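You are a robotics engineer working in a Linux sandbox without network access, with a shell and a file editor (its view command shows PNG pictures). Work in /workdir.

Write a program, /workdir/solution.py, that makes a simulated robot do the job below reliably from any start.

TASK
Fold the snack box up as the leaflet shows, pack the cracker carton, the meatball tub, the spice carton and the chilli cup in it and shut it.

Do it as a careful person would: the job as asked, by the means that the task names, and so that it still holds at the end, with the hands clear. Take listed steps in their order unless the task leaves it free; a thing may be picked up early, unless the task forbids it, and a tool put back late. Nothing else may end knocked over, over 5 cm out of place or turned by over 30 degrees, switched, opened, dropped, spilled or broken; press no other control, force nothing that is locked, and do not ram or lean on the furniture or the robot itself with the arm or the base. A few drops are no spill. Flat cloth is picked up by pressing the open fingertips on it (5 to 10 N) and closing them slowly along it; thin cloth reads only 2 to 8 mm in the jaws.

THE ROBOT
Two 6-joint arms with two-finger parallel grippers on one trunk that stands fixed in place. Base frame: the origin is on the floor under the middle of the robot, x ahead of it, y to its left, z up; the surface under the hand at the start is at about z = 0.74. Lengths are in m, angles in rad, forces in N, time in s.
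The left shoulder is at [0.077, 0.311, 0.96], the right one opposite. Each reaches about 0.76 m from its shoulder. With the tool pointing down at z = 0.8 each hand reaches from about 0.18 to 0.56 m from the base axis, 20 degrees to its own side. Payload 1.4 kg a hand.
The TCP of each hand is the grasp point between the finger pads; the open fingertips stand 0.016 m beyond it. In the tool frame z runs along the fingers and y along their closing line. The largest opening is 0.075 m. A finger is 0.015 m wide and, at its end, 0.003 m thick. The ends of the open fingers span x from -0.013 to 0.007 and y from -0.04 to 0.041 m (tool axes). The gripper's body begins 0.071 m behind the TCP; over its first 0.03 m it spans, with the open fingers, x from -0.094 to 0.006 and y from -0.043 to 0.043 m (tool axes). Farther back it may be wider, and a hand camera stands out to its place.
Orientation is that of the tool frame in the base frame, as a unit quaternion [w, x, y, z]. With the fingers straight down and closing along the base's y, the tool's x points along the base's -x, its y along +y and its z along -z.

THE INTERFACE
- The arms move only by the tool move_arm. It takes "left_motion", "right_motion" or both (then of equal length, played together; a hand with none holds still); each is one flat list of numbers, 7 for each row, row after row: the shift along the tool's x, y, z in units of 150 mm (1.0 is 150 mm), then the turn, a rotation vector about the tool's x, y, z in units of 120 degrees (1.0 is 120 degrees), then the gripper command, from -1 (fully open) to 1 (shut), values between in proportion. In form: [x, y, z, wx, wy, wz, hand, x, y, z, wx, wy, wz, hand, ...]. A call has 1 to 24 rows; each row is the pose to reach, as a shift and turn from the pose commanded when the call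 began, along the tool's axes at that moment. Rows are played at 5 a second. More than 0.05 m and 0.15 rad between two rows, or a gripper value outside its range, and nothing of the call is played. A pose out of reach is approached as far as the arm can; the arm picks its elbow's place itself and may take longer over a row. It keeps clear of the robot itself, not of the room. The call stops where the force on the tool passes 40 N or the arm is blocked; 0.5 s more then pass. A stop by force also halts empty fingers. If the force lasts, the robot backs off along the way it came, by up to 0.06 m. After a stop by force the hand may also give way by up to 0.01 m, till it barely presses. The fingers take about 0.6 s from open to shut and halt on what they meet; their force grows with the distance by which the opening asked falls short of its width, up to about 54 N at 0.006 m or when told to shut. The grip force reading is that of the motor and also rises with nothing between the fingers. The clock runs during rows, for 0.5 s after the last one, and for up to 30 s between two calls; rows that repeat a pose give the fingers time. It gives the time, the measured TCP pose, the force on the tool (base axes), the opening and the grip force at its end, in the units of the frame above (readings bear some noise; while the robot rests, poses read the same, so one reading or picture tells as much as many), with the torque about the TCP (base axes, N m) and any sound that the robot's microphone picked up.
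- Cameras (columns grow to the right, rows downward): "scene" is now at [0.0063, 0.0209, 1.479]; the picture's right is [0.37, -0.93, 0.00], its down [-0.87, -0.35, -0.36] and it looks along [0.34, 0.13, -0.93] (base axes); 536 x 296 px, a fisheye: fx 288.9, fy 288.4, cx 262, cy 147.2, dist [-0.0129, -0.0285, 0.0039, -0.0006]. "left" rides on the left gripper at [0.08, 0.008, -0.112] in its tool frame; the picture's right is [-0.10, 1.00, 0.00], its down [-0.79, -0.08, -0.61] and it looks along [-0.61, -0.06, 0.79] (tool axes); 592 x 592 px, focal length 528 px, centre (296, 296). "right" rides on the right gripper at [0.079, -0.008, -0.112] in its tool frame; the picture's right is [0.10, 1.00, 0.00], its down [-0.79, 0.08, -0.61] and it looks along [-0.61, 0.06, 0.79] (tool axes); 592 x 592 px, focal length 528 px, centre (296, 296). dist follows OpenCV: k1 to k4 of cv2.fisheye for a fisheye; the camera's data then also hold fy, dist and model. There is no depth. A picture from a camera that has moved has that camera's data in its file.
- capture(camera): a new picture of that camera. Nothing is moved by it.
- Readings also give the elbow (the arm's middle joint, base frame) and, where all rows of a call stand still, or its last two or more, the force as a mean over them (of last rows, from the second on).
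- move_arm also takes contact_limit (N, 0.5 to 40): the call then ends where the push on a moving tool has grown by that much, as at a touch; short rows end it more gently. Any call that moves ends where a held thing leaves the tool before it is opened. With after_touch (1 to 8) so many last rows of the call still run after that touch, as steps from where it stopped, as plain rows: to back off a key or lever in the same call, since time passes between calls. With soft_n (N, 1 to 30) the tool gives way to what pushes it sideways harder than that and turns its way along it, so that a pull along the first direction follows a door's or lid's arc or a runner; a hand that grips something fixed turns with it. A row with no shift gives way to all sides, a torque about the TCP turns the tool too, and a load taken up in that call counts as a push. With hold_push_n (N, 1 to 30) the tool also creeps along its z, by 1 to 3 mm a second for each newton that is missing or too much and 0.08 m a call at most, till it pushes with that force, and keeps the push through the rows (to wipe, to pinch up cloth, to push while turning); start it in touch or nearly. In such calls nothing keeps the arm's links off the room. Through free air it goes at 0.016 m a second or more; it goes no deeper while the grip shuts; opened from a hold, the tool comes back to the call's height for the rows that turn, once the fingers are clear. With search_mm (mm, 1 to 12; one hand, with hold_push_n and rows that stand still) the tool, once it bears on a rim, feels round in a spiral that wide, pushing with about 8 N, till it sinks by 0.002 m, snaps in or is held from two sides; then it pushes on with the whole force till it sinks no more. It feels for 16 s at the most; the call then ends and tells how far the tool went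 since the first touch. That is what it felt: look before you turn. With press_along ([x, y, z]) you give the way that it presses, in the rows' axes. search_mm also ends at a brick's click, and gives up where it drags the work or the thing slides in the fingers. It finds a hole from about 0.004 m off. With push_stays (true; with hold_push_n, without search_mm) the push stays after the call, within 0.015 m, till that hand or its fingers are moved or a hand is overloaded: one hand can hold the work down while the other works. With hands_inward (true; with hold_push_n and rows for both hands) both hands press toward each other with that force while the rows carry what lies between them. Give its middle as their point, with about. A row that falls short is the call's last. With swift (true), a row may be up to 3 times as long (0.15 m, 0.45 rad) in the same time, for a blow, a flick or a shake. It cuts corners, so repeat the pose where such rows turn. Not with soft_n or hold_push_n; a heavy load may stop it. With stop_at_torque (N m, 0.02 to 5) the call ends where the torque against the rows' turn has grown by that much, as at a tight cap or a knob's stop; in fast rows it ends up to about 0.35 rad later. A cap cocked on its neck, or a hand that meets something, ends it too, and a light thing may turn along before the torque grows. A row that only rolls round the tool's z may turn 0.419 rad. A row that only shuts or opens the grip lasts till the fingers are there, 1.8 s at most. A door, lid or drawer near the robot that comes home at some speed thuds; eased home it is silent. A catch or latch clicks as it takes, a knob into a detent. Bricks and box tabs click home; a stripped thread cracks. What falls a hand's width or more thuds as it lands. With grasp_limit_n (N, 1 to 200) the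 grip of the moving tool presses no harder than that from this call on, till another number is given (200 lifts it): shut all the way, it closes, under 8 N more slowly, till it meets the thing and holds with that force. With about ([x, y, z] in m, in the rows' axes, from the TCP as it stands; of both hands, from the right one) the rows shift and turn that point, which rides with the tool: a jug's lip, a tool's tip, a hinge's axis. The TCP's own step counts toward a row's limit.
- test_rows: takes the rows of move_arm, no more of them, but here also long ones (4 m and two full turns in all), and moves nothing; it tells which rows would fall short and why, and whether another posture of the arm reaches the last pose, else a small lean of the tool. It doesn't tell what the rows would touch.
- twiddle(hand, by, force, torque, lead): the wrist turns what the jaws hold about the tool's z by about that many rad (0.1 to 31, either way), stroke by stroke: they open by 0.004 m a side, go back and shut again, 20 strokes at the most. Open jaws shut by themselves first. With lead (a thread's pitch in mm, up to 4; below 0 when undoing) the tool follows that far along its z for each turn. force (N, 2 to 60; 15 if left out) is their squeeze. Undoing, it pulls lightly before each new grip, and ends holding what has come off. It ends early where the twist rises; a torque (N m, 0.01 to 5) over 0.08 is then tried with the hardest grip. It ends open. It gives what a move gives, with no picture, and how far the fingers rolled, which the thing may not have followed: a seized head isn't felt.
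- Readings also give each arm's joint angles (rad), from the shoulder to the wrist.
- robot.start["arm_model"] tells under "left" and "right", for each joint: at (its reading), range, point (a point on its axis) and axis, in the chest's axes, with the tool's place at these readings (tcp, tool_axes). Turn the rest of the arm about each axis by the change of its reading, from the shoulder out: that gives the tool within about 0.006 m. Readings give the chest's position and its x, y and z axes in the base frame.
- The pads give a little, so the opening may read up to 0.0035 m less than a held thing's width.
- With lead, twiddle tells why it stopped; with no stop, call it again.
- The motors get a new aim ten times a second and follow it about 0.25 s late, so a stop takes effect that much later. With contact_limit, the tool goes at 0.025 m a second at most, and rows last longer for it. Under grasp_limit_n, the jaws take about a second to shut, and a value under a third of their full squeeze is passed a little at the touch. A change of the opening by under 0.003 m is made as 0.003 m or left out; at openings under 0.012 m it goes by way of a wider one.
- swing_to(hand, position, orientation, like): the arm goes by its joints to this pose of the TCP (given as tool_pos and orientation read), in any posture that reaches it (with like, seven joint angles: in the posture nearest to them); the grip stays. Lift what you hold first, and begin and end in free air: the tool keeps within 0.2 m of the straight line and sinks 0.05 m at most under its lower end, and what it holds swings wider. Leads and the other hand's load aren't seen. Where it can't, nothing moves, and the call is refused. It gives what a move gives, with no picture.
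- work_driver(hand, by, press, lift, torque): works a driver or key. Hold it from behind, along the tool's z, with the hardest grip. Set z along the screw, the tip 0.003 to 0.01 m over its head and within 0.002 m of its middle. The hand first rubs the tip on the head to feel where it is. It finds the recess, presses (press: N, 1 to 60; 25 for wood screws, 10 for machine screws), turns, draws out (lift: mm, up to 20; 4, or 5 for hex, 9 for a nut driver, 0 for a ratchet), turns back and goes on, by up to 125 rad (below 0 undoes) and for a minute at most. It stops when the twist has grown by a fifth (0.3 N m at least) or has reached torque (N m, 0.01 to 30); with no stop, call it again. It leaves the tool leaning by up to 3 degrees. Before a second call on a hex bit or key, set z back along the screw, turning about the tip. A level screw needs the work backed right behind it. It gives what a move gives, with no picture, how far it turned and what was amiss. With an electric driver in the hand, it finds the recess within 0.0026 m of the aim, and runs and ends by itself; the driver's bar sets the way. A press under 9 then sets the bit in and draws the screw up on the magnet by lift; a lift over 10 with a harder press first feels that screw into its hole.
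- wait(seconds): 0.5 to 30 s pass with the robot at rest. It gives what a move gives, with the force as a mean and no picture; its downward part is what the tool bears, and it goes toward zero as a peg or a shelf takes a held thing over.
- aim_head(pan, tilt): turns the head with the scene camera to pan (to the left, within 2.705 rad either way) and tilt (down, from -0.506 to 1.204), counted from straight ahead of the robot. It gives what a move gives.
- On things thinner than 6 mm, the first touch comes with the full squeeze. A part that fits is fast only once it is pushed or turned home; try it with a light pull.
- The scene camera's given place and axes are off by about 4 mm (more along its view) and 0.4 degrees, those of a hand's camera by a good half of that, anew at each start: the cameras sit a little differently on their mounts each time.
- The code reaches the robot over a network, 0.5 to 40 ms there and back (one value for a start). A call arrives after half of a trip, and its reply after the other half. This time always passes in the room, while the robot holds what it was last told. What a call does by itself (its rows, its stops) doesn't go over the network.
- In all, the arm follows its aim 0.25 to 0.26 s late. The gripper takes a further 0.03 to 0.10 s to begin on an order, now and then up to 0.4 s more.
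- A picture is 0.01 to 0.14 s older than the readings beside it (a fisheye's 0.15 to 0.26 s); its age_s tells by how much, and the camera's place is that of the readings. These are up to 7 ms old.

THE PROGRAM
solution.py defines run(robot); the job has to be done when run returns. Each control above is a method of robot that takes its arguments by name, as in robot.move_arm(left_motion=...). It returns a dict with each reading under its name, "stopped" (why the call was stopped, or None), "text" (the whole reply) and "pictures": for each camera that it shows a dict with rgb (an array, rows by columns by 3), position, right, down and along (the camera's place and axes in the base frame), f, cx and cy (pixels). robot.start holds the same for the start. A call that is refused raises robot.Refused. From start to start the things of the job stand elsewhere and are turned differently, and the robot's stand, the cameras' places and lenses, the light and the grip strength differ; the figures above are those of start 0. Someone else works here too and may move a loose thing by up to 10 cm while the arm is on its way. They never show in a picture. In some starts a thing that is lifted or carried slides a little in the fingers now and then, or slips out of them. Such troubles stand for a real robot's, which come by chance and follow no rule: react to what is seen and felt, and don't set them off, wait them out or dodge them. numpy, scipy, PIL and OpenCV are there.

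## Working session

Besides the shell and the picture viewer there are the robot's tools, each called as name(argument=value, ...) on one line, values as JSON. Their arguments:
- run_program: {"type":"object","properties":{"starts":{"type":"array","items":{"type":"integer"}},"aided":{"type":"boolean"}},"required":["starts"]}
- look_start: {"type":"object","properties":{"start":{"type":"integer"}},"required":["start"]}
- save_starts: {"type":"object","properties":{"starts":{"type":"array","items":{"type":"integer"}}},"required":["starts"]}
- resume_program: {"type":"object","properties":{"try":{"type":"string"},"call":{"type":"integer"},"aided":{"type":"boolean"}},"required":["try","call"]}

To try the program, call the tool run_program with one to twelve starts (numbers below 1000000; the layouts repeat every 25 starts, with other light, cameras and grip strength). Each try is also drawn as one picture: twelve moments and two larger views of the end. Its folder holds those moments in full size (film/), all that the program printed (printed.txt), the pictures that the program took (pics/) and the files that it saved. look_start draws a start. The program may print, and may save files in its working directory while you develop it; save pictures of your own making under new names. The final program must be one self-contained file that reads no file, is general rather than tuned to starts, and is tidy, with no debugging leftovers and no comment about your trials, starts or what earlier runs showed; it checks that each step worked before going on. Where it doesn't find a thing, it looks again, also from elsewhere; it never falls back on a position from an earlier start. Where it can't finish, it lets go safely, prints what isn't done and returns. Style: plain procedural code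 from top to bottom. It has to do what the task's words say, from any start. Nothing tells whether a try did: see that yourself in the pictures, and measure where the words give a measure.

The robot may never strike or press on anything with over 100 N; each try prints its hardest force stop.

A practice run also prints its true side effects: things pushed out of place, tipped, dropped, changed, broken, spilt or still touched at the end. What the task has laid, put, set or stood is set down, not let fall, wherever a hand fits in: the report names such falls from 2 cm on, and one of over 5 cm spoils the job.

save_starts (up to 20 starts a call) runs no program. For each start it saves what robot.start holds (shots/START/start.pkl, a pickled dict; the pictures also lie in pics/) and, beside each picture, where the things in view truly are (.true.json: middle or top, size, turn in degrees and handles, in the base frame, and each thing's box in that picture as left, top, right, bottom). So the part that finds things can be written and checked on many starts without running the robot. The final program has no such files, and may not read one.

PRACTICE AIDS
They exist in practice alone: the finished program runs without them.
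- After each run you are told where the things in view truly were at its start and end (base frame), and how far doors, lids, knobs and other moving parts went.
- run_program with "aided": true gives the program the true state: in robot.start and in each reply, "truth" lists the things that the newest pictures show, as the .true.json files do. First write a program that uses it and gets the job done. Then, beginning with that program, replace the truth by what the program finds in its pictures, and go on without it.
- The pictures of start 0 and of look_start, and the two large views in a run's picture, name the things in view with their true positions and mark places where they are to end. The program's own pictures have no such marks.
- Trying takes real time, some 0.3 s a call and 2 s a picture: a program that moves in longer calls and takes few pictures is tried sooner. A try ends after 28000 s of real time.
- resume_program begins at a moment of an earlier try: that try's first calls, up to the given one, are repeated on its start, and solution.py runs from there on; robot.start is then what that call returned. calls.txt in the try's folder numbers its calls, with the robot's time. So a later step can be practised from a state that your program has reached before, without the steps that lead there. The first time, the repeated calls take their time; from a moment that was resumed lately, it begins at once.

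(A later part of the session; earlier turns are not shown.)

```bash
cd /workdir; ls; cat src/a_arm.py
```

```text
exp
go.sh
pics
runs
shots
solution.py
src
start0
tmp
tools
"""Fold the snack box as its leaflet shows, pack the four goods in it and shut it.

Lengths are in mm, angles in degrees (joint angles in rad), forces in N.
The box frame has its origin under the middle of the box's base, y toward the front wall and z up.
"""
import cv2
import numpy as np
from scipy.spatial.transform import Rotation

HANDS = ("left", "right")
S = {}  # the robot, its last readings and all that has been measured so far

# ------------------------------------------------------------------ frames

X, Y, Z = np.eye(3)


def vec(*values):
    return np.array(values, float)


def unit(v):
    return v / np.maximum(np.linalg.norm(v, axis=-1, keepdims=True), 1e-9)


def spin(rotvec):
    return cv2.Rodrigues(np.array(rotvec, float))[0]


def unspin(matrix):
    return Rotation.from_matrix(matrix).as_rotvec()


def rot(axis, degrees):
    return spin(np.radians(degrees) * np.asarray(axis, float))


def heading(degrees):
    return vec(np.cos(np.radians(degrees)), np.sin(np.radians(degrees)), 0)


def bearing(v):
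    return np.degrees(np.arctan2(v[1], v[0]))


def wrap(degrees, period=360):
    return (degrees + period / 2) % period - period / 2


# ------------------------------------------------------------------ arm model

SIDE = {"left": 1, "right": -1}
JOINT_LOW = vec(-2.583, -1.535, 0.035, -1.535, 0.035, -2.059)
JOINT_HIGH = vec(3.019, 2.059, 3.054, 1.535, 3.106, 2.059)
JOINT_POINTS = vec([60, 0, -40.9], [80, 0, 0], [80, 0, 264], [325, 0, 324], [399, 0, 324], [434.4, 0, 324])
LINK_MASS = vec(0, 1.47, 0.98, 0.47, 0.40, 0.6)
LINK_MIDDLE = vec([60, 0, 0], [80, 0, 130], [200, 0, 320], [380, 0, 375], [400, 0, 324], [480, 0, 315])
STIFFNESS = vec(80, 80, 80, 10, 10, 10)  # N m per rad
USUAL_LAG = np.radians([0.2, 0.65, 0.45, 0.45, 0.45, 0.4])  # by which friction holds a joint back
DOWN = np.diag([-1.0, 1, -1])
FINGER_END = 16  # beyond the TCP
OPEN = 75


def shoulder(hand):
    return vec(60, 300 * SIDE[hand], 960)


def links(hand, q):
    """Joint points, joint axes, link frames, TCP and tool axes at these joint angles."""
    s = SIDE[hand]
    turn, shift = np.eye(3), vec(0, 300 * s, 960)
    points, axes, frames = [], [], []
    for point, axis, angle in zip(JOINT_POINTS, (-s * Z, Y, Y, Y, s * Z, -s * X), q - vec(0, 0, 1, 0, 1, 0) * np.pi / 2):
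        points.append(turn @ point + shift)
        axes.append(turn @ axis)
        turn = turn @ spin(axis * angle)
        shift = points[-1] - turn @ point
        frames.append((turn, shift))
    return np.array(points), np.array(axes), frames, turn @ vec(565.4, 0, 280) + shift, turn @ rot(Y, 90)


def joints_at(hand, tcp, axes):
    """Joint angles for a tool pose; the elbow comes out straight where the pose is too far away."""
    s = SIDE[hand]
    wrist = tcp - axes @ vec(44, 0, 166.4) - shoulder(hand)
    yaw = np.arctan2(wrist[1], wrist[0])
    local = spin(-yaw * Z) @ axes
    sway = np.arcsin(np.clip(local[1, 2], -1, 1))
    pitch = (np.arctan2(-local[2, 2], local[0, 2]) + np.pi / 2) % (2 * np.pi) - np.pi / 2
    out, up = np.hypot(*wrist[:2]) - 20 - 74 * np.cos(pitch), wrist[2] + 74 * np.sin(pitch)
    far, upper, fore = np.hypot(out, up), 264, np.hypot(245, 60)
    elbow = np.pi - np.arccos(np.clip((upper**2 + fore**2 - far**2) / (2 * upper * fore), -1, 1)) + np.arctan2(60, 245)
    lift = np.arctan2(out, up) - np.arccos(np.clip((upper**2 + far**2 - fore**2) / (2 * upper * far), -1, 1))
    rest = (spin(pitch * Y) @ spin(sway * Z)).T @ local
    roll = np.arctan2(rest[2, 1], rest[1, 1])
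    return vec(-s * yaw, lift, elbow, pitch - lift - elbow + np.pi / 2, np.pi / 2 + s * sway, -s * roll)


def weight_torques(hand, q):
    points, axes, frames, _, _ = links(hand, q)
    middles = np.array([turn @ middle + shift for (turn, shift), middle in zip(frames, LINK_MIDDLE)])
    return vec(*[axes[j] @ np.cross(LINK_MASS[j:] @ (middles[j:] - points[j]), -0.00981 * Z) for j in range(6)])


def true_pose(hand, q, errors=None):
    """Where the tool truly is. errors: joint offsets, joint flex, the base's shift and turn."""
    e = S["errors"][hand] if errors is None else errors
    tcp, axes = links(hand, q + e[0:6] + e[6:12] * weight_torques(hand, q))[3:]
    tilt = spin(e[15:18])
    return shoulder(hand) + tilt @ (tcp - shoulder(hand)) + e[12:15], tilt @ axes


def true_joints(hand, tcp, axes):
    """The joint readings at which the tool truly has this pose."""
    e = S["errors"][hand]
    back = spin(-e[15:18])
    q = joints_at(hand, shoulder(hand) + back @ (tcp - e[12:15] - shoulder(hand)), back @ axes) - e[0:6]
    return q - e[6:12] * weight_torques(hand, q)


# ------------------------------------------------------------------ moving
#
# An aim tells where a fingertip is to be: the middle between the fingertips (finger 0), or the
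# inner edge of the one on the tool's +y or -y side (finger 1 or -1), and with what force it pushes.
# The jaws are told to shut by squeeze beyond the width that they are expected to have.


def aim(tip, axes, width=0, finger=0, force=(0, 0, 0), squeeze=0):
    return {"tip": vec(*tip), "axes": axes, "width": width, "finger": finger, "force": vec(*force), "squeeze": squeeze}


def tip_offset(width, finger):
    return vec(0, finger * width / 2, FINGER_END)


def tcp_of(goal):
    return goal["tip"] - goal["axes"] @ tip_offset(goal["width"], goal["finger"])


def joints_for(hand, goal):
    return true_joints(hand, tcp_of(goal), goal["axes"])


def spare(hand, goal):
    """How far (rad) the arm stays from its limits at this aim."""
    q = joints_for(hand, goal)
    return min((q - JOINT_LOW).min(), (JOINT_HIGH - q).min(), (q[2] - 0.4) / 2)


def read_pose(hand):
    w, *xyz = S["reply"][hand + "_orientation"]
    return 1000 * vec(*S["reply"][hand + "_tool_pos"]), Rotation.from_quat([*xyz, w]).as_matrix()


def read_joints(hand):
    return joints_at(hand, *read_pose(hand))


def read_width(hand):
    return 1000 * S["reply"][hand + "_gripper_width"]


def read_tip(hand, finger=0):
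    tcp, axes = true_pose(hand, read_joints(hand))
    return tcp + axes @ tip_offset(read_width(hand), finger)


def leverage(hand, q, width, finger):
    """Joint torques per newton at the fingertip."""
    points, axes, _, tcp, tool = links(hand, q)
    return np.cross(axes, tcp + tool @ tip_offset(width, finger) - points) / 1000


def read_push(hand, finger=0):
    """The force that the fingertip exerts, from how far the soft joints trail their command."""
    q, trust = read_joints(hand), vec(1, 0.7, 1, 8, 8, 8)
    torques = STIFFNESS * (joints_at(hand, *S["sent"][hand]) - q)
    return np.linalg.lstsq(leverage(hand, q, read_width(hand), finger) * trust[:, None], torques * trust, rcond=None)[0]


def call(name, **arguments):
    reply = getattr(S["robot"], name)(**arguments)
    if "left_tool_pos" in reply:
        S["reply"] = reply
    return reply


def adopt(hand, width):
    """Take the pose at which the arm stands as its command."""
    S["sent"][hand] = read_pose(hand)
    tcp, axes = true_pose(hand, read_joints(hand))
    S["aim"][hand] = aim(tcp + FINGER_END * axes[:, 2], axes, width)


def steps(start, goals, step, turn):
    """The aims from start through the goals, at most step and turn apart."""
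    way = []
    for goal in goals:
        first = tcp_of(start) + start["axes"] @ tip_offset(start["width"], goal["finger"])
        about = unspin(start["axes"].T @ goal["axes"])
        far = max(np.linalg.norm(goal["tip"] - first), np.linalg.norm(tcp_of(goal) - tcp_of(start)))
        pushed = np.linalg.norm(goal["force"] - start["force"])
        count = int(np.ceil(max(far / step, np.degrees(np.linalg.norm(about)) / turn, pushed / 5, 0.01) - 1e-3))
        for t in np.arange(1, count + 1) / count:
            way.append(aim(first + t * (goal["tip"] - first), start["axes"] @ spin(t * about),
                           start["width"] + t * (goal["width"] - start["width"]), goal["finger"],
                           start["force"] + t * (goal["force"] - start["force"]), goal["squeeze"]))
        start = goal
    return way


def commands(hand, way):
    """Tool poses to command along the way, led on by what friction and the wanted force take from the joints."""
    poses, before = [], read_joints(hand)
    for goal in way:
        q = joints_for(hand, goal)
        S["sense"][hand] = np.clip(S["sense"][hand] + (q - before) / vec(1, 1, 1, 2, 2, 2) / 0.0006, -1, 1)
        load = leverage(hand, q, goal["width"], goal["finger"]) @ goal["force"] / STIFFNESS
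        poses.append(links(hand, q + S["sense"][hand] * S["lag"][hand] + load)[3:])
        before = q
    return poses


def play(ways, **options):
    """Take one or both hands along ways of equal length. Returns why they were stopped, or None."""
    poses = {hand: [S["sent"][hand]] + commands(hand, way) for hand, way in ways.items()}
    rows = []
    for i in range(len(next(iter(ways.values())))):
        legs = {hand: (p[i + 1][0] - p[i][0], unspin(p[i][1].T @ p[i + 1][1])) for hand, p in poses.items()}
        count = 1 + int(max(max(np.linalg.norm(shift) / 48, np.linalg.norm(about) / 0.145) for shift, about in legs.values()))
        for t in np.arange(1, count + 1) / count:
            rows.append({hand: (poses[hand][i][0] + t * shift, poses[hand][i][1] @ spin(t * about), ways[hand][i])
                         for hand, (shift, about) in legs.items()})
    for first in range(0, len(rows), 24):
        motions = {hand + "_motion": [] for hand in ways}
        for row in rows[first:first + 24]:
            for hand, (tcp, axes, goal) in row.items():
                origin, frame = S["sent"][hand]
                grip = np.clip(1 - 2 * (goal["width"] - goal["squeeze"]) / OPEN, -1, 1)
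                motions[hand + "_motion"] += vec(*((tcp - origin) @ frame / 150), *np.degrees(unspin(frame.T @ axes)) / 120, grip).tolist()
        stopped = call("move_arm", **motions, **options)["stopped"]
        for hand, (tcp, axes, goal) in row.items():
            S["sent"][hand], S["aim"][hand] = (tcp, axes), goal
            if stopped:
                adopt(hand, goal["width"] - goal["squeeze"])
        if stopped:
            return stopped
    return None


def move(hand, goals, step=25, turn=5.5, rest=0, **options):
    way = steps(S["aim"][hand], goals, step, turn)
    return play({hand: way + way[-1:] * rest}, **options)


def swing(hand, goal):
    """Go to the aim by the joints, through free air; the grip stays."""
    tcp, axes = links(hand, joints_for(hand, goal))[3:]
    x, y, z, w = Rotation.from_matrix(axes).as_quat()
    call("swing_to", hand=hand, position=(tcp / 1000).tolist(), orientation=[float(w), float(x), float(y), float(z)])
    S["sent"][hand] = tcp, axes
    S["aim"][hand] = aim(tcp_of(goal) + FINGER_END * goal["axes"][:, 2], goal["axes"], S["aim"][hand]["width"])


def lean(toward, by, roll=0):
    """Tool axes with the gripper's body leant toward a bearing; at roll 0 the +y finger is on that side."""
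    return rot(Z, toward) @ rot(Y, by) @ rot(Z, roll - 90) @ DOWN


def begin(robot):
    S.update(robot=robot, reply=robot.start, sent={}, aim={})
    S["errors"] = {hand: np.zeros(24) for hand in HANDS}
    S["lag"] = {hand: USUAL_LAG.copy() for hand in HANDS}
    S["sense"] = {hand: np.zeros(6) for hand in HANDS}
    for hand in HANDS:
        adopt(hand, OPEN)
```

```bash
cd /workdir; cat src/b_box.py src/d_fold.py; cat exp/dev.py; cat exp/f3.py; cat go.sh tools/lg.sh
```

```text
# ------------------------------------------------------------------ the box

BASE_X, BASE_Y = 91.5, 81.5
EAR_Y, WALL_Y, TOP_Y = 78.2, 130.6, 137.5
WING_X, FLAP_Y = 87.0, 284.0
TABLE = 740


def mirrored(half):
    return half + [(-x, y) for x, y in half[::-1]]


def panel_table():
    """name: parent, a point of its crease, the way it extends when flat, its outline in the flat blank."""
    table = {
        "base": (None, (0, 0), (0, 1), mirrored([(BASE_X, BASE_Y), (BASE_X, -BASE_Y)])),
        "front wall": ("base", (0, BASE_Y), (0, 1), mirrored([(92.9, WALL_Y), (92.9, BASE_Y)])),
        "wall top": ("front wall", (0, WALL_Y), (0, 1), mirrored([(88.5, TOP_Y), (88.9, WALL_Y)])),
        "inner wall": ("wall top", (0, TOP_Y), (0, 1), mirrored(
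            [(34, 183.5), (35, 186.5), (67.5, 186.5), (68.5, 183.5), (85.7, 183.5), (88.5, TOP_Y)])),
        "back wall": ("base", (0, -BASE_Y), (0, -1), mirrored([(BASE_X, -BASE_Y), (BASE_X, -WALL_Y)])),
        "lid": ("back wall", (0, -WALL_Y), (0, -1), mirrored([(WING_X, -WALL_Y), (WING_X, -FLAP_Y)])),
        "flap": ("lid", (0, -FLAP_Y), (0, -1), mirrored([(82.1, -FLAP_Y), (70.4, -324.7)])),
    }
    for end, s in ENDS.items():
        for name, parent, crease, out, outline in (
                (" side", "base", (BASE_X, 0), (1, 0),
                 [(BASE_X, EAR_Y), (140.4, EAR_Y), (140.4, -EAR_Y), (BASE_X, -EAR_Y)]),
                (" front ear", end + " side", (0, EAR_Y), (0, 1),
                 [(94.7, EAR_Y), (94.7, 137.3), (128.4, 137.3), (138.5, 117.1), (138.4, EAR_Y)]),
                (" back ear", end + " side", (0, -EAR_Y), (0, -1),
                 [(138.4, -EAR_Y), (138.5, -115), (128.4, -135.1), (94.6, -135.1), (94.6, -EAR_Y)]),
                (" wing", "lid", (WING_X, 0), (1, 0),
                 [(WING_X, -137.1), (99.3, -141), (110.3, -152), (119.3, -165.6), (127.8, -182.5), (127.8, -261.5),
                  (WING_X, -277.5)])):
            table[end + name] = (parent, (s * crease[0], crease[1]), (s * out[0], out[1]),
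                                 [(s * x, y) for x, y in outline[::s]])
    return table


ENDS = {"far": 1, "near": -1}
PANELS = panel_table()
CREASES = list(PANELS)[1:]


def panel_frames(angles):
    """For each panel, the turn and shift that take the flat blank's points to their place in the box frame."""
    frames = {"base": (np.eye(3), np.zeros(3))}
    for name in CREASES:
        parent, crease, out, _ = PANELS[name]
        turn, shift = frames[parent]
        fold, pivot = rot(np.cross([*out, 0], Z), angles[name]), vec(*crease, 1)
        frames[name] = turn @ fold, shift + turn @ (pivot - fold @ pivot)
    return frames


def on_panel(name, point, changes=None):
    """Box-frame place of a point of the flat blank, as the box stands or with some angles changed."""
    turn, shift = panel_frames({**S["angles"], **(changes or {})})[name]
    return turn @ np.array(point, float) + shift


def from_box(point):
    origin, yaw = S["box"]
    return origin + rot(Z, yaw) @ np.array(point, float)


def to_box(point):
    origin, yaw = S["box"]
    return (point - origin) @ rot(Z, yaw)


def at(tip, axes, width=0, finger=0, force=(0, 0, 0), squeeze=0):
    """An aim given in the box frame."""
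    turn = rot(Z, S["box"][1])
    return aim(from_box(tip), turn @ axes, width, finger, turn @ vec(*force), squeeze)


def tilted(x, y, closing):
    """Tool axes leant toward +x and +y by these angles, the +y finger lying toward the bearing closing."""
    z = -unit(vec(np.tan(np.radians(x)), np.tan(np.radians(y)), 1))
    across = unit(np.cross(heading(closing), z))
    return np.c_[across, np.cross(z, across), z]


# ------------------------------------------------------------------ pressing and sliding

TABLE_FRICTION = 0.28


def press(hand, spot, axes, force, width=0, height=2):
    """From above the spot (box frame), come down on it lightly and then bear on it."""
    move(hand, [at([*spot, height + 15], axes, width)])
    move(hand, [at([*spot, height - 1], axes, width), at([*spot, height], axes, width, 0, (0, 0, -force))], step=6)


def lift_off(hand, by=30):
    """Take the load off where the fingertips stand, then raise them."""
    goal = S["aim"][hand]
    tip = read_tip(hand, goal["finger"])
    move(hand, [aim(tip + up * Z, goal["axes"], goal["width"], goal["finger"]) for up in (0, 4, by)], step=15)


def slide(hands, origin, yaw):
    """Slide the box to a new place under the hands that bear on it."""
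    first, first_yaw = S["box"]
    held = {hand: (to_box(read_tip(hand)) * [1, 1, 0] + [0, 0, 2], S["aim"][hand]) for hand in hands}
    count = 2 + int(max(np.linalg.norm(origin - first), 4 * abs(yaw - first_yaw)) / 10)
    ways = {hand: [] for hand in hands}
    for t in np.arange(1, count + 1) / count:
        S["box"] = first + t * (origin - first), first_yaw + t * (yaw - first_yaw)
        for hand, (spot, goal) in held.items():
            tip = from_box(spot)
            along = unit((tip - (ways[hand][-1]["tip"] if ways[hand] else read_tip(hand))) * [1, 1, 0])
            ways[hand].append(aim(tip, goal["axes"], goal["width"], 0, (TABLE_FRICTION * along - Z) * abs(goal["force"][2])))
    play(ways)
"""dev harness: loads src/*.py into one namespace, logs calls, saves state after every call so a run can be resumed"""
import sys,glob,pickle,copy,traceback,time,os
for _f in sorted(glob.glob('/workdir/src/*.py')): exec(compile(open(_f).read(),_f,'exec'),globals())
np.set_printoptions(precision=1,suppress=True,linewidth=200)
D={'n':0,'log':[],'truth':{},'marks':{}}
SH={'right side':'Sn','left side':'Sf','right front ear':'Efn','left front ear':'Eff','right back ear':'Ebn','left back ear':'Ebf','front wall':'FW','wall top':'WT','inner wall':'IW','back wall':'BW','lid':'L','lid flap':'LF','right lid wing':'Wn','left lid wing':'Wf'}
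_call=call
def call(name,**a):
    r=_call(name,**a)
    if name!='test_rows': D['n']+=1
    for t in r.get('truth',[]): D['truth'][t['name']]=dict(t,n=D['n'])
    e={k:v for k,v in r.items() if k not in('pictures','arm_model','truth','text')}; e.update(n=D['n'],name=name,truth=dict(D['truth']),args=a,sent0=dict(S['sent']))
    D['log'].append(e)
    if name in('move_arm','swing_to','wait'):
        for l in r['text'].split('\n'):
            if l and not l.startswith(('left_','right_','chest','head','time_s','left joints','right joints','truth')): print('  >>',D['n'],l[:160])
    return r
def mark(tag=''):
    """a resumable moment"""
    D['marks'][D['n']]=copy.deepcopy(({k:v for k,v in S.items() if k not in('robot','reply')},{k:v for k,v in S['reply'].items() if k not in('pictures','text','truth')},D['truth'])); print('MARK',D['n'],tag,'t=%.0f'%S['reply']['time_s'])
def start(robot,at=None):
    sys.stdout=open('log.txt','w',buffering=1); D.update(n=0,log=[],truth={},marks={})
    if at is None: begin(robot)
    else:
        D['marks']={k:v for k,v in pickle.load(open(glob.glob(f'/workdir/runs/{at[0]}*')[0]+'/marks.pkl','rb')).items() if k<=at[1]}
        s,r,t=copy.deepcopy(D['marks'][at[1]]); S.update(s); S.update(robot=robot,reply=robot.start if 'left_tool_pos' in robot.start else r); D.update(n=at[1],truth=t)
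    for t in robot.start.get('truth',[]): D['truth'][t['name']]=dict(t,n=D['n'])
def finish():
    if sys.exc_info()[0]: print(traceback.format_exc()[-900:])
    mark('end'); pickle.dump(D['marks'],open('marks.pkl','wb')); pickle.dump(D['log'],open('log.pkl','wb'))
def true_angles(): return {v:D['truth']['snack box '+k]['now'] for k,v in SH.items() if 'snack box '+k in D['truth']}
def true_box():
    b=D['truth']['snack box']; return vec(b['centre'][0]*1000,b['centre'][1]*1000,740),wrap(b['yaw']-180)
def angles():
    b=D['truth'].get('snack box'); T=D['truth']
    return ' '.join(f"{v}={T['snack box '+k]['now']:.0f}{'' if T['snack box '+k]['n']==D['n'] else '?'}" for k,v in SH.items() if 'snack box '+k in T and abs(T['snack box '+k]['now'])>0.5)+(f" box {b['centre'][0]*1000:.0f} {b['centre'][1]*1000:.0f} {b['centre'][2]*1000-741:.0f} y{wrap(b['yaw']-180):.0f} t{b['tilt']}" if b else '')
def rep(h,tag='',finger=0):
    o,y=S.get('box',(vec(0,0,740),0)); B=rot(Z,y)
    print(D['n'],tag,h[0],'tip',(read_tip(h,finger)-o)@B,'F',read_push(h,finger)@B,'w %.1f'%read_width(h),S['reply'][h+'_grasp_force'],'|',angles())
def cap(c): return call('capture',camera=c)
NM={'Sn':'near side','Sf':'far side','Efn':'near front ear','Eff':'far front ear','Ebn':'near back ear','Ebf':'far back ear','FW':'front wall','WT':'wall top','IW':'inner wall','BW':'back wall','L':'lid','LF':'flap','Wn':'near wing','Wf':'far wing'}
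def truth(pic=None):
    "take box pose and angles from the newest truth"
    if pic: cap(pic)
    S['box']=true_box(); S.setdefault('angles',{n:0 for n in CREASES}); S['angles'].update({NM[k]:v for k,v in true_angles().items()})
PARK={'left':aim([250,500,980],lean(225,15,-90),75),'right':aim([200,-600,980],lean(115,15,-90),75)}
import sys; sys.path.insert(0,'/workdir/exp')
from dev import *
def stroke(h,name,along,N=8,Fd=22,s=17,amax=40,sq=14,inc=(10,20,30,40),turn=3):
    parent,crease,out,outline=PANELS[name]; out=vec(*out,0); az=bearing(out); th=S['angles'][name]
    L=(np.array(outline)@out[:2]).max(); hinge=vec(*crease,0)@out
    if name=='inner wall': L=183.5; hinge=WALL_Y; th+=S['angles']['wall top']
    L-=hinge
    pt=lambda u,z:out*(hinge+u)+np.cross(Z,out)*along+z*Z
    roll=max((0,180),key=lambda r:min(spare(h,at(pt(-s,2),lean(az,-a,r),64,-1 if r==0 else 1)) for a in(0,amax))); f=-1 if roll==0 else 1
    R=lambda a:lean(az,-a,roll); w=s+L*np.cos(np.radians(th))
    g=at(pt(w-s+9,30),R(-5),w+2,-f)
    if np.linalg.norm(unspin(g['axes'].T@S['aim'][h]['axes']))>1: swing(h,at(pt(w-s+9,70),R(-5),w+2,-f))
    move(h,[g],grasp_limit_n=N)
    move(h,[at(pt(w-s+9,-1),R(-5),w+2,-f),at(pt(w-s+9,0),R(-5),w+2,-f,(0,0,-3)),at(pt(w-s,0),R(-5),w+2,-f,-3*Z-2*out)],step=6)
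    u=to_box(read_tip(h,-f))@out-hinge-(w+2)
    move(h,[at(pt(u,2),R(-1.8),w+2,f,(0,0,-4)),at(pt(u,2),R(-4),w+2,f,(0,0,-Fd))]); rep(h,'in',f)
    move(h,[at(pt(u+1,2),R(-4),w,f,(0,0,-Fd),sq)],rest=3); rep(h,'shut',f)
    w=read_width(h)
    for a in inc:
        move(h,[at(pt(u+1,2),R(a),w-3*a/40,f,(0,0,-Fd),sq)],turn=turn); rep(h,a,f)
        if read_width(h)<w-3*a/40-sq+1: break
    t=to_box(read_tip(h,f))*[1,1,0]; w=read_width(h)
    move(h,[at(t+2*Z,R(a),w+3,f,(0,0,-6)),at(t+2*Z,R(a),w+8,f),at(t+25*Z,R(a),w+8,f)],step=15); print('rest',angles()); truth()
def run(robot):
    start(robot,('028',30)); h='right'
    try:
        truth('scene')
        for name,along,N,Fd in(('far side',0,8,22),('inner wall',0,8,22),('flap',0,6,20),('far wing',-220,10,25)):
            print(name,N,Fd); stroke(h,name,along,N,Fd)
            if name=='inner wall': stroke(h,name,along,N,Fd)
    finally: finish()
#!/bin/bash
cd /workdir; cp exp/$1.py solution.py; python3 tools/dry.py 2>&1 | tail -${2:-15} | cut -c1-200
#!/bin/bash
cat $(/workdir/tools/last.sh)/log.txt | sed 's/ [A-Za-z]*=-\?0\b//g; s/  */ /g' | cut -c1-${1:-220}
```

```bash
cd /workdir; ls tools exp tmp | head -150
```

```text
exp:
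__pycache__
dev.py
e1.py
e10.py
e11.py
e12.py
e2.py
e3.py
e4.py
e5.py
e6.py
e7.py
e8.py
e9.py
f1.py
f2.py
f3.py
lib.py

tmp:
a.png
cal.pkl
cal4.pkl
dry
err4.pkl
guard.pkl
lay0.png
lay1.png
views.pkl
views2.pkl

tools:
__pycache__
ba.py
bodyfit.py
cal1.py
cal2.py
cal3.py
cal5.py
cal6.py
cal7.py
dry.py
dv.py
edgefit.py
fixv.py
flatfit.py
geom.py
guard.py
guardfit.py
kin.py
kin0.py
last.sh
lay2.py
layouts.py
lg.sh
mkcal.py
ov.py
pics.py
pl.py
stiff.py
t.py
```

```bash
cd /workdir; cat tools/pl.py tools/guard.py tools/dry.py tools/pics.py; cat exp/f2.py; cat exp/f1.py | head -60
```

```text
"""planning helpers"""
import sys; sys.path[:0]=['/workdir/exp','/workdir/tools']
from dev import *
import guard as G
S.update(errors={h:np.zeros(24) for h in HANDS},box=(vec(390,-240,740),0),angles={n:0 for n in CREASES})
def gp(g): return tcp_of(g)/1000,g['axes'],g['width']/1000
def gap(l,r):
    try: return G.armgap(gp(l),gp(r))
    except TypeError: return -99
def body(h,g):
    try: return G.bodygap(h,*gp(g))
    except TypeError: return -99
def low(h,g):
    "lowest point of the hand's capsules other than fingers, above table"
    E=G.caps(h,*gp(g)); return (E[4:,:,2].min(1)-G.X[4:,6]).min()-740
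def info(h,g): return '%5.2f b%3.0f z%3.0f'%(spare(h,g),body(h,g),low(h,g) if body(h,g)>-99 else -99)
import numpy as np,pickle
from kin import *
X=pickle.load(open('/workdir/tmp/guard.pkl','rb'))
LK=np.array([2]*9+[1,1,1,0]);FS=np.array([1,-1,1,-1]+[0]*9)
def segd(a,b,c,d):
    u=b-a;v=d-c;r=a-c;A=(u*u).sum(-1)+1e-12;E=(v*v).sum(-1)+1e-12;B=(u*v).sum(-1);C=(u*r).sum(-1);F=(v*r).sum(-1)
    s=np.clip((B*F-C*E)/np.maximum(A*E-B*B,1e-14),0,1);t=np.clip((B*s+F)/E,0,1);s=np.clip((B*t-C)/A,0,1)
    return np.linalg.norm(r+u*s[...,None]-v*t[...,None],axis=-1)
def caps(h,p,R,g):
    q=ik(h,p,R); P,A,p2,R2,F=chain(h,q); M=np.diag([1,1 if h=='left' else -1,1.])
    T=np.array([np.c_[F[2][0]@M,F[2][1]+F[2][0]@PT[3]],np.c_[F[3][0]@M,F[3][1]+F[3][0]@PT[4]],np.c_[R@M,p]])[LK]
    E=X[:,:6].reshape(-1,2,3)/1000+np.array([0,1,0])*FS[:,None,None]*g/2
    return (np.einsum('kij,kej->kei',T[...,:3],E)+T[:,None,:,3])*1000
def armgap(L,R):
    a=caps('left',*L)[:,None];b=caps('right',*R)[None]
    return (segd(a[...,0,:],a[...,1,:],b[...,0,:],b[...,1,:])-X[:,6][:,None]-X[:,6][None]).min()
def bodygap(h,p,R,g):
    E=caps(h,p,R,g)[:-1];t=np.linspace(0,1,8)[:,None];P=E[:,None,0]*(1-t)+E[:,None,1]*t
    d=np.stack([P[...,0]-161,abs(P[...,1])-467,np.maximum(798-P[...,2],P[...,2]-859)],-1)
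    a=np.linalg.norm(np.maximum(d,0),axis=-1)+np.minimum(d.max(-1),0)
    b=np.maximum(np.hypot(P[...,0]-67,abs(P[...,1])-300)-53,np.maximum(P[...,2]-978,880-P[...,2]))
    return (np.minimum(a,b)-X[:-1,6][:,None]).min()
"""kinematic dry run of solution.py with the guard model"""
import sys,os,re,runpy,pickle,traceback,glob
sys.path[:0]=['/workdir/tools','/workdir/exp']
from kin import *
from guard import armgap,bodygap
def mat(q): return Rot.from_quat([q[1],q[2],q[3],q[0]]).as_matrix()
def quat(R): q=Rot.from_matrix(R).as_quat(); return [q[3],*q[:3]]
rv=lambda R:Rot.from_matrix(R).as_rotvec(); ex=lambda v:Rot.from_rotvec(v).as_matrix()
src=open('/workdir/solution.py').read(); m=re.search(r"start\(robot,\('(\w+)',(\d+)\)",src)
class R:
    class Refused(Exception): pass
    def __init__(s):
        if m:
            st,r,t=pickle.load(open(glob.glob(f'/workdir/runs/{m[1]}*')[0]+'/marks.pkl','rb'))[int(m[2])]; s.n=int(m[2]); s.t=list(t.values())
            s.c={h:(st['sent'][h][0]/1000,st['sent'][h][1],st['aim'][h]['width']/1000) for h in('left','right')}
        else:
            r=pickle.load(open('/workdir/shots/4/start.pkl','rb')); s.n=0; s.t=list(pickle.load(open('/workdir/runs/025_start4/log.pkl','rb'))[-1]['alltruth'].values())
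            s.c={h:(np.array(r[h+'_tool_pos']),mat(r[h+'_orientation']),.075) for h in('left','right')}
        s.start=s.rep(); s.n-=1
    def rep(s):
        r=dict(stopped=None,text='',truth=s.t,pictures={},time_s=0); s.n+=1
        for h,(p,M,g) in s.c.items(): r.update({h+'_tool_pos':p,h+'_orientation':quat(M),h+'_gripper_width':max(g,0),h+'_grasp_force':0,h+'_wrist_force':[0,0,0]})
        return r
    def check(s,hs):
        for h in hs:
            q=ik(h,*s.c[h][:2])
            if q is None or margin(h,*s.c[h][:2])<0 or q[2]<0.3: return f'{h} unreachable {s.c[h][0].round(3)} q={q if q is None else q.round(2)}'
            if bodygap(h,*s.c[h])<4: return f'{h} body {bodygap(h,*s.c[h]):.0f}'
        if armgap(s.c['left'],s.c['right'])<4: return f"arms {armgap(s.c['left'],s.c['right']):.0f}"
    def warn(s,w):
        if w: print('call',s.n+1,[f'{f.name}:{f.lineno}' for f in traceback.extract_stack() if f.filename.endswith('solution.py') or ('/src/' in f.filename and 'a_arm' not in f.filename)],w,file=sys.stderr)
    def move_arm(s,**k):
        hs=[h for h in s.c if h+'_motion' in k]; c0=dict(s.c); W=[]
        for i in range(len(k[hs[0]+'_motion'])//7):
            for h in hs:
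                r=np.array(k[h+'_motion'][7*i:7*i+7]); p,M,_=c0[h]; new=(p+M@r[:3]*0.15,M@ex(r[3:6]*np.radians(120)),(1-r[6])*0.0375)
                w=rv(s.c[h][1].T@new[1]); f=3 if k.get('swift') else 1
                if np.linalg.norm(new[0]-s.c[h][0])>0.05*f or np.linalg.norm(w)>0.15*f: W.append(f'row {i} too long')
                s.c[h]=new
            try: w=s.check(hs)
            except TypeError: w='other unreachable'
            if w: W.append(f'row {i} {w}')
        s.warn(W and (W[0]+' .. '+W[-1] if len(W)>1 else W[0])); return s.rep()
    def swing_to(s,hand,position,orientation,**k):
        s.c[hand]=(np.array(position),mat(orientation),s.c[hand][2]); s.warn(s.check([hand])); return s.rep()
    def __getattr__(s,a): return lambda **k: s.rep()
os.makedirs('/workdir/tmp/dry',exist_ok=True); os.chdir('/workdir/tmp/dry')
runpy.run_path('/workdir/solution.py')['run'](R())
import sys,glob,cv2,numpy as np,subprocess
from dv import grid
a=sys.argv[1:]
run=subprocess.check_output('/workdir/tools/last.sh').decode().strip()
if a and 'start' in a[0]: run=glob.glob('/workdir/runs/'+a.pop(0)+'*')[0]
sz=int(a[0]) if a else 450
fs=sorted(glob.glob(run+'/pics/*.png')); fs=[f for f in fs if not f.split('/')[-1].startswith('000')]
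if len(a)>1: fs=eval('fs['+a[1]+']') if ':' in a[1] else [fs[int(i)] for i in a[1].split(',')]
ims=[]
for f in fs:
    im=cv2.imread(f)
    if 'scene' in f: im=im[28:268,148:388]
    else: im=im[::-1,::-1]
    im=cv2.resize(im,(sz,sz),interpolation=cv2.INTER_CUBIC if im.shape[0]<sz else cv2.INTER_AREA); im=(255*(im/255.)**0.75).astype(np.uint8)
    cv2.putText(im,f.split('/')[-1][:-4],(3,14),0,0.5,(0,255,255),1); ims.append(im)
cv2.imwrite('/workdir/tmp/a.png',grid(ims,min(len(ims),max(1,1600//sz))))
import sys; sys.path.insert(0,'/workdir/exp')
from dev import *
def stroke(h,name,along,s=15,amax=40,Fd=20,N=15,sq=8,inc=(8,16,24,32,40)):
    parent,crease,out,outline=PANELS[name]; out=vec(*out,0); az=bearing(out); th=S['angles'][name]
    L=(np.array(outline)@out[:2]).max(); hinge=vec(*crease,0)@out
    if name=='inner wall': L=183.5; hinge=WALL_Y; th+=S['angles']['wall top']
    L-=hinge
    pt=lambda u,z:out*(hinge+u)+np.cross(Z,out)*along+z*Z
    roll=max((0,180),key=lambda r:min(spare(h,at(pt(-s,2),lean(az,-a,r),64,-1 if r==0 else 1)) for a in(0,amax))); f=-1 if roll==0 else 1
    R=lambda a:lean(az,-a,roll); w=s+L*np.cos(np.radians(th))
    move(h,[at(pt(w-s+9,20),R(-6),w+2,-f)],grasp_limit_n=N)
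    move(h,[at(pt(w-s+9,-1),R(-6),w+2,-f),at(pt(w-s+9,0),R(-6),w+2,-f,(0,0,-3)),at(pt(w-s,0),R(-6),w+2,-f,-3*Z-2*out)],step=5); rep(h,'edge',-f)
    u=to_box(read_tip(h,-f))@out-hinge-(w+2)
    move(h,[at(pt(u,2),R(-1.8),w+2,f,(0,0,-4)),at(pt(u,2),R(-4),w+2,f,(0,0,-Fd))]); rep(h,'in',f)
    move(h,[at(pt(u+1,2),R(-4),w,f,(0,0,-Fd),sq)],rest=2); rep(h,'shut',f)
    w=read_width(h); a0=-4
    for a in inc:
        move(h,[at(pt(u+1,2),R(a),w-3*a/40,f,(0,0,-Fd),sq)],turn=5); rep(h,a,f)
        if S['reply'][h+'_grasp_force']<4: break
    t=to_box(read_tip(h,f))*[1,1,0]
    move(h,[at(t+2*Z,R(a),w+3,f,(0,0,-6)),at(t+2*Z,R(a),w+8,f),at(t+25*Z,R(a),w+8,f)],step=15); rep(h,'rest',f); truth()
def run(robot):
    start(robot,('027',17)); h='right'
    try:
        truth('scene')
        move(h,[at([0,-200,40],lean(180,5,-90),0)]); press(h,(0,-200),lean(180,5,-90),7)
        swing('left',at([0,110,60],lean(110,35,-90))); press('left',(0,110),lean(110,35,-90),7)
        for o,y in(((390,-225),15),((390,-240),0)):
            slide(HANDS,vec(*o,740),y); rep('left'); rep(h)
        lift_off('left'); lift_off(h); swing('left',PARK['left']); truth('scene'); print(angles()); mark('placed')
        for name,along in(('far side',0),('near side',0),('inner wall',0),('flap',0)):
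            print(name); 
            for k in range(2):
                if k==0:
                    out=vec(*PANELS[name][2],0); az=bearing(out); p=on_panel(name,[*PANELS[name][1],0])+80*Z
                    swing(h,max((at(p,lean(az,0,r),0) for r in(0,180)),key=lambda g:spare(h,g)))
                stroke(h,name,along)
    finally: finish()
import sys; sys.path.insert(0,'/workdir/exp')
from dev import *
def run(robot):
    start(robot); rng=np.random.default_rng(0); out=[]
    try:
        S['errors']=pickle.load(open('/workdir/tmp/err4.pkl','rb'))
        swing('left',aim([250,500,980],lean(225,15,-90),75)); swing('right',aim([200,-600,980],lean(115,15,-90),75))
        call('aim_head',pan=-0.4,tilt=1.1); mark('parked')
        for h,c,az in(('right',[390,-300,860],180),('left',[380,0,860],135)):
            swing(h,aim(c,lean(az,20,-90)))
            for i in range(8):
                g=aim(c+rng.uniform(-1,1,3)*[50,50,30],lean(az+rng.uniform(-30,30),rng.uniform(15,35),-90+rng.uniform(-30,30)),75)
                for k in range(3):
                    q0=read_joints(h); move(h,[g],step=25 if i%2 else 10); q=read_joints(h)
                    out.append((h,i,k,q0,q,joints_at(h,*S['sent'][h]),joints_for(h,g)))
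                    print(h[0],i,k,'err',read_tip(h)-g['tip'],'moved',*['%6.2f'%a for a in np.degrees(q-q0)],'lag',*['%5.2f'%a for a in np.degrees(out[-1][5]-q)])
            swing(h,aim([250,500,980],lean(225,15,-90),75) if h=='left' else aim([200,-600,980],lean(115,15,-90),75))
        pickle.dump(out,open('lag.pkl','wb'))
    finally: finish()
```

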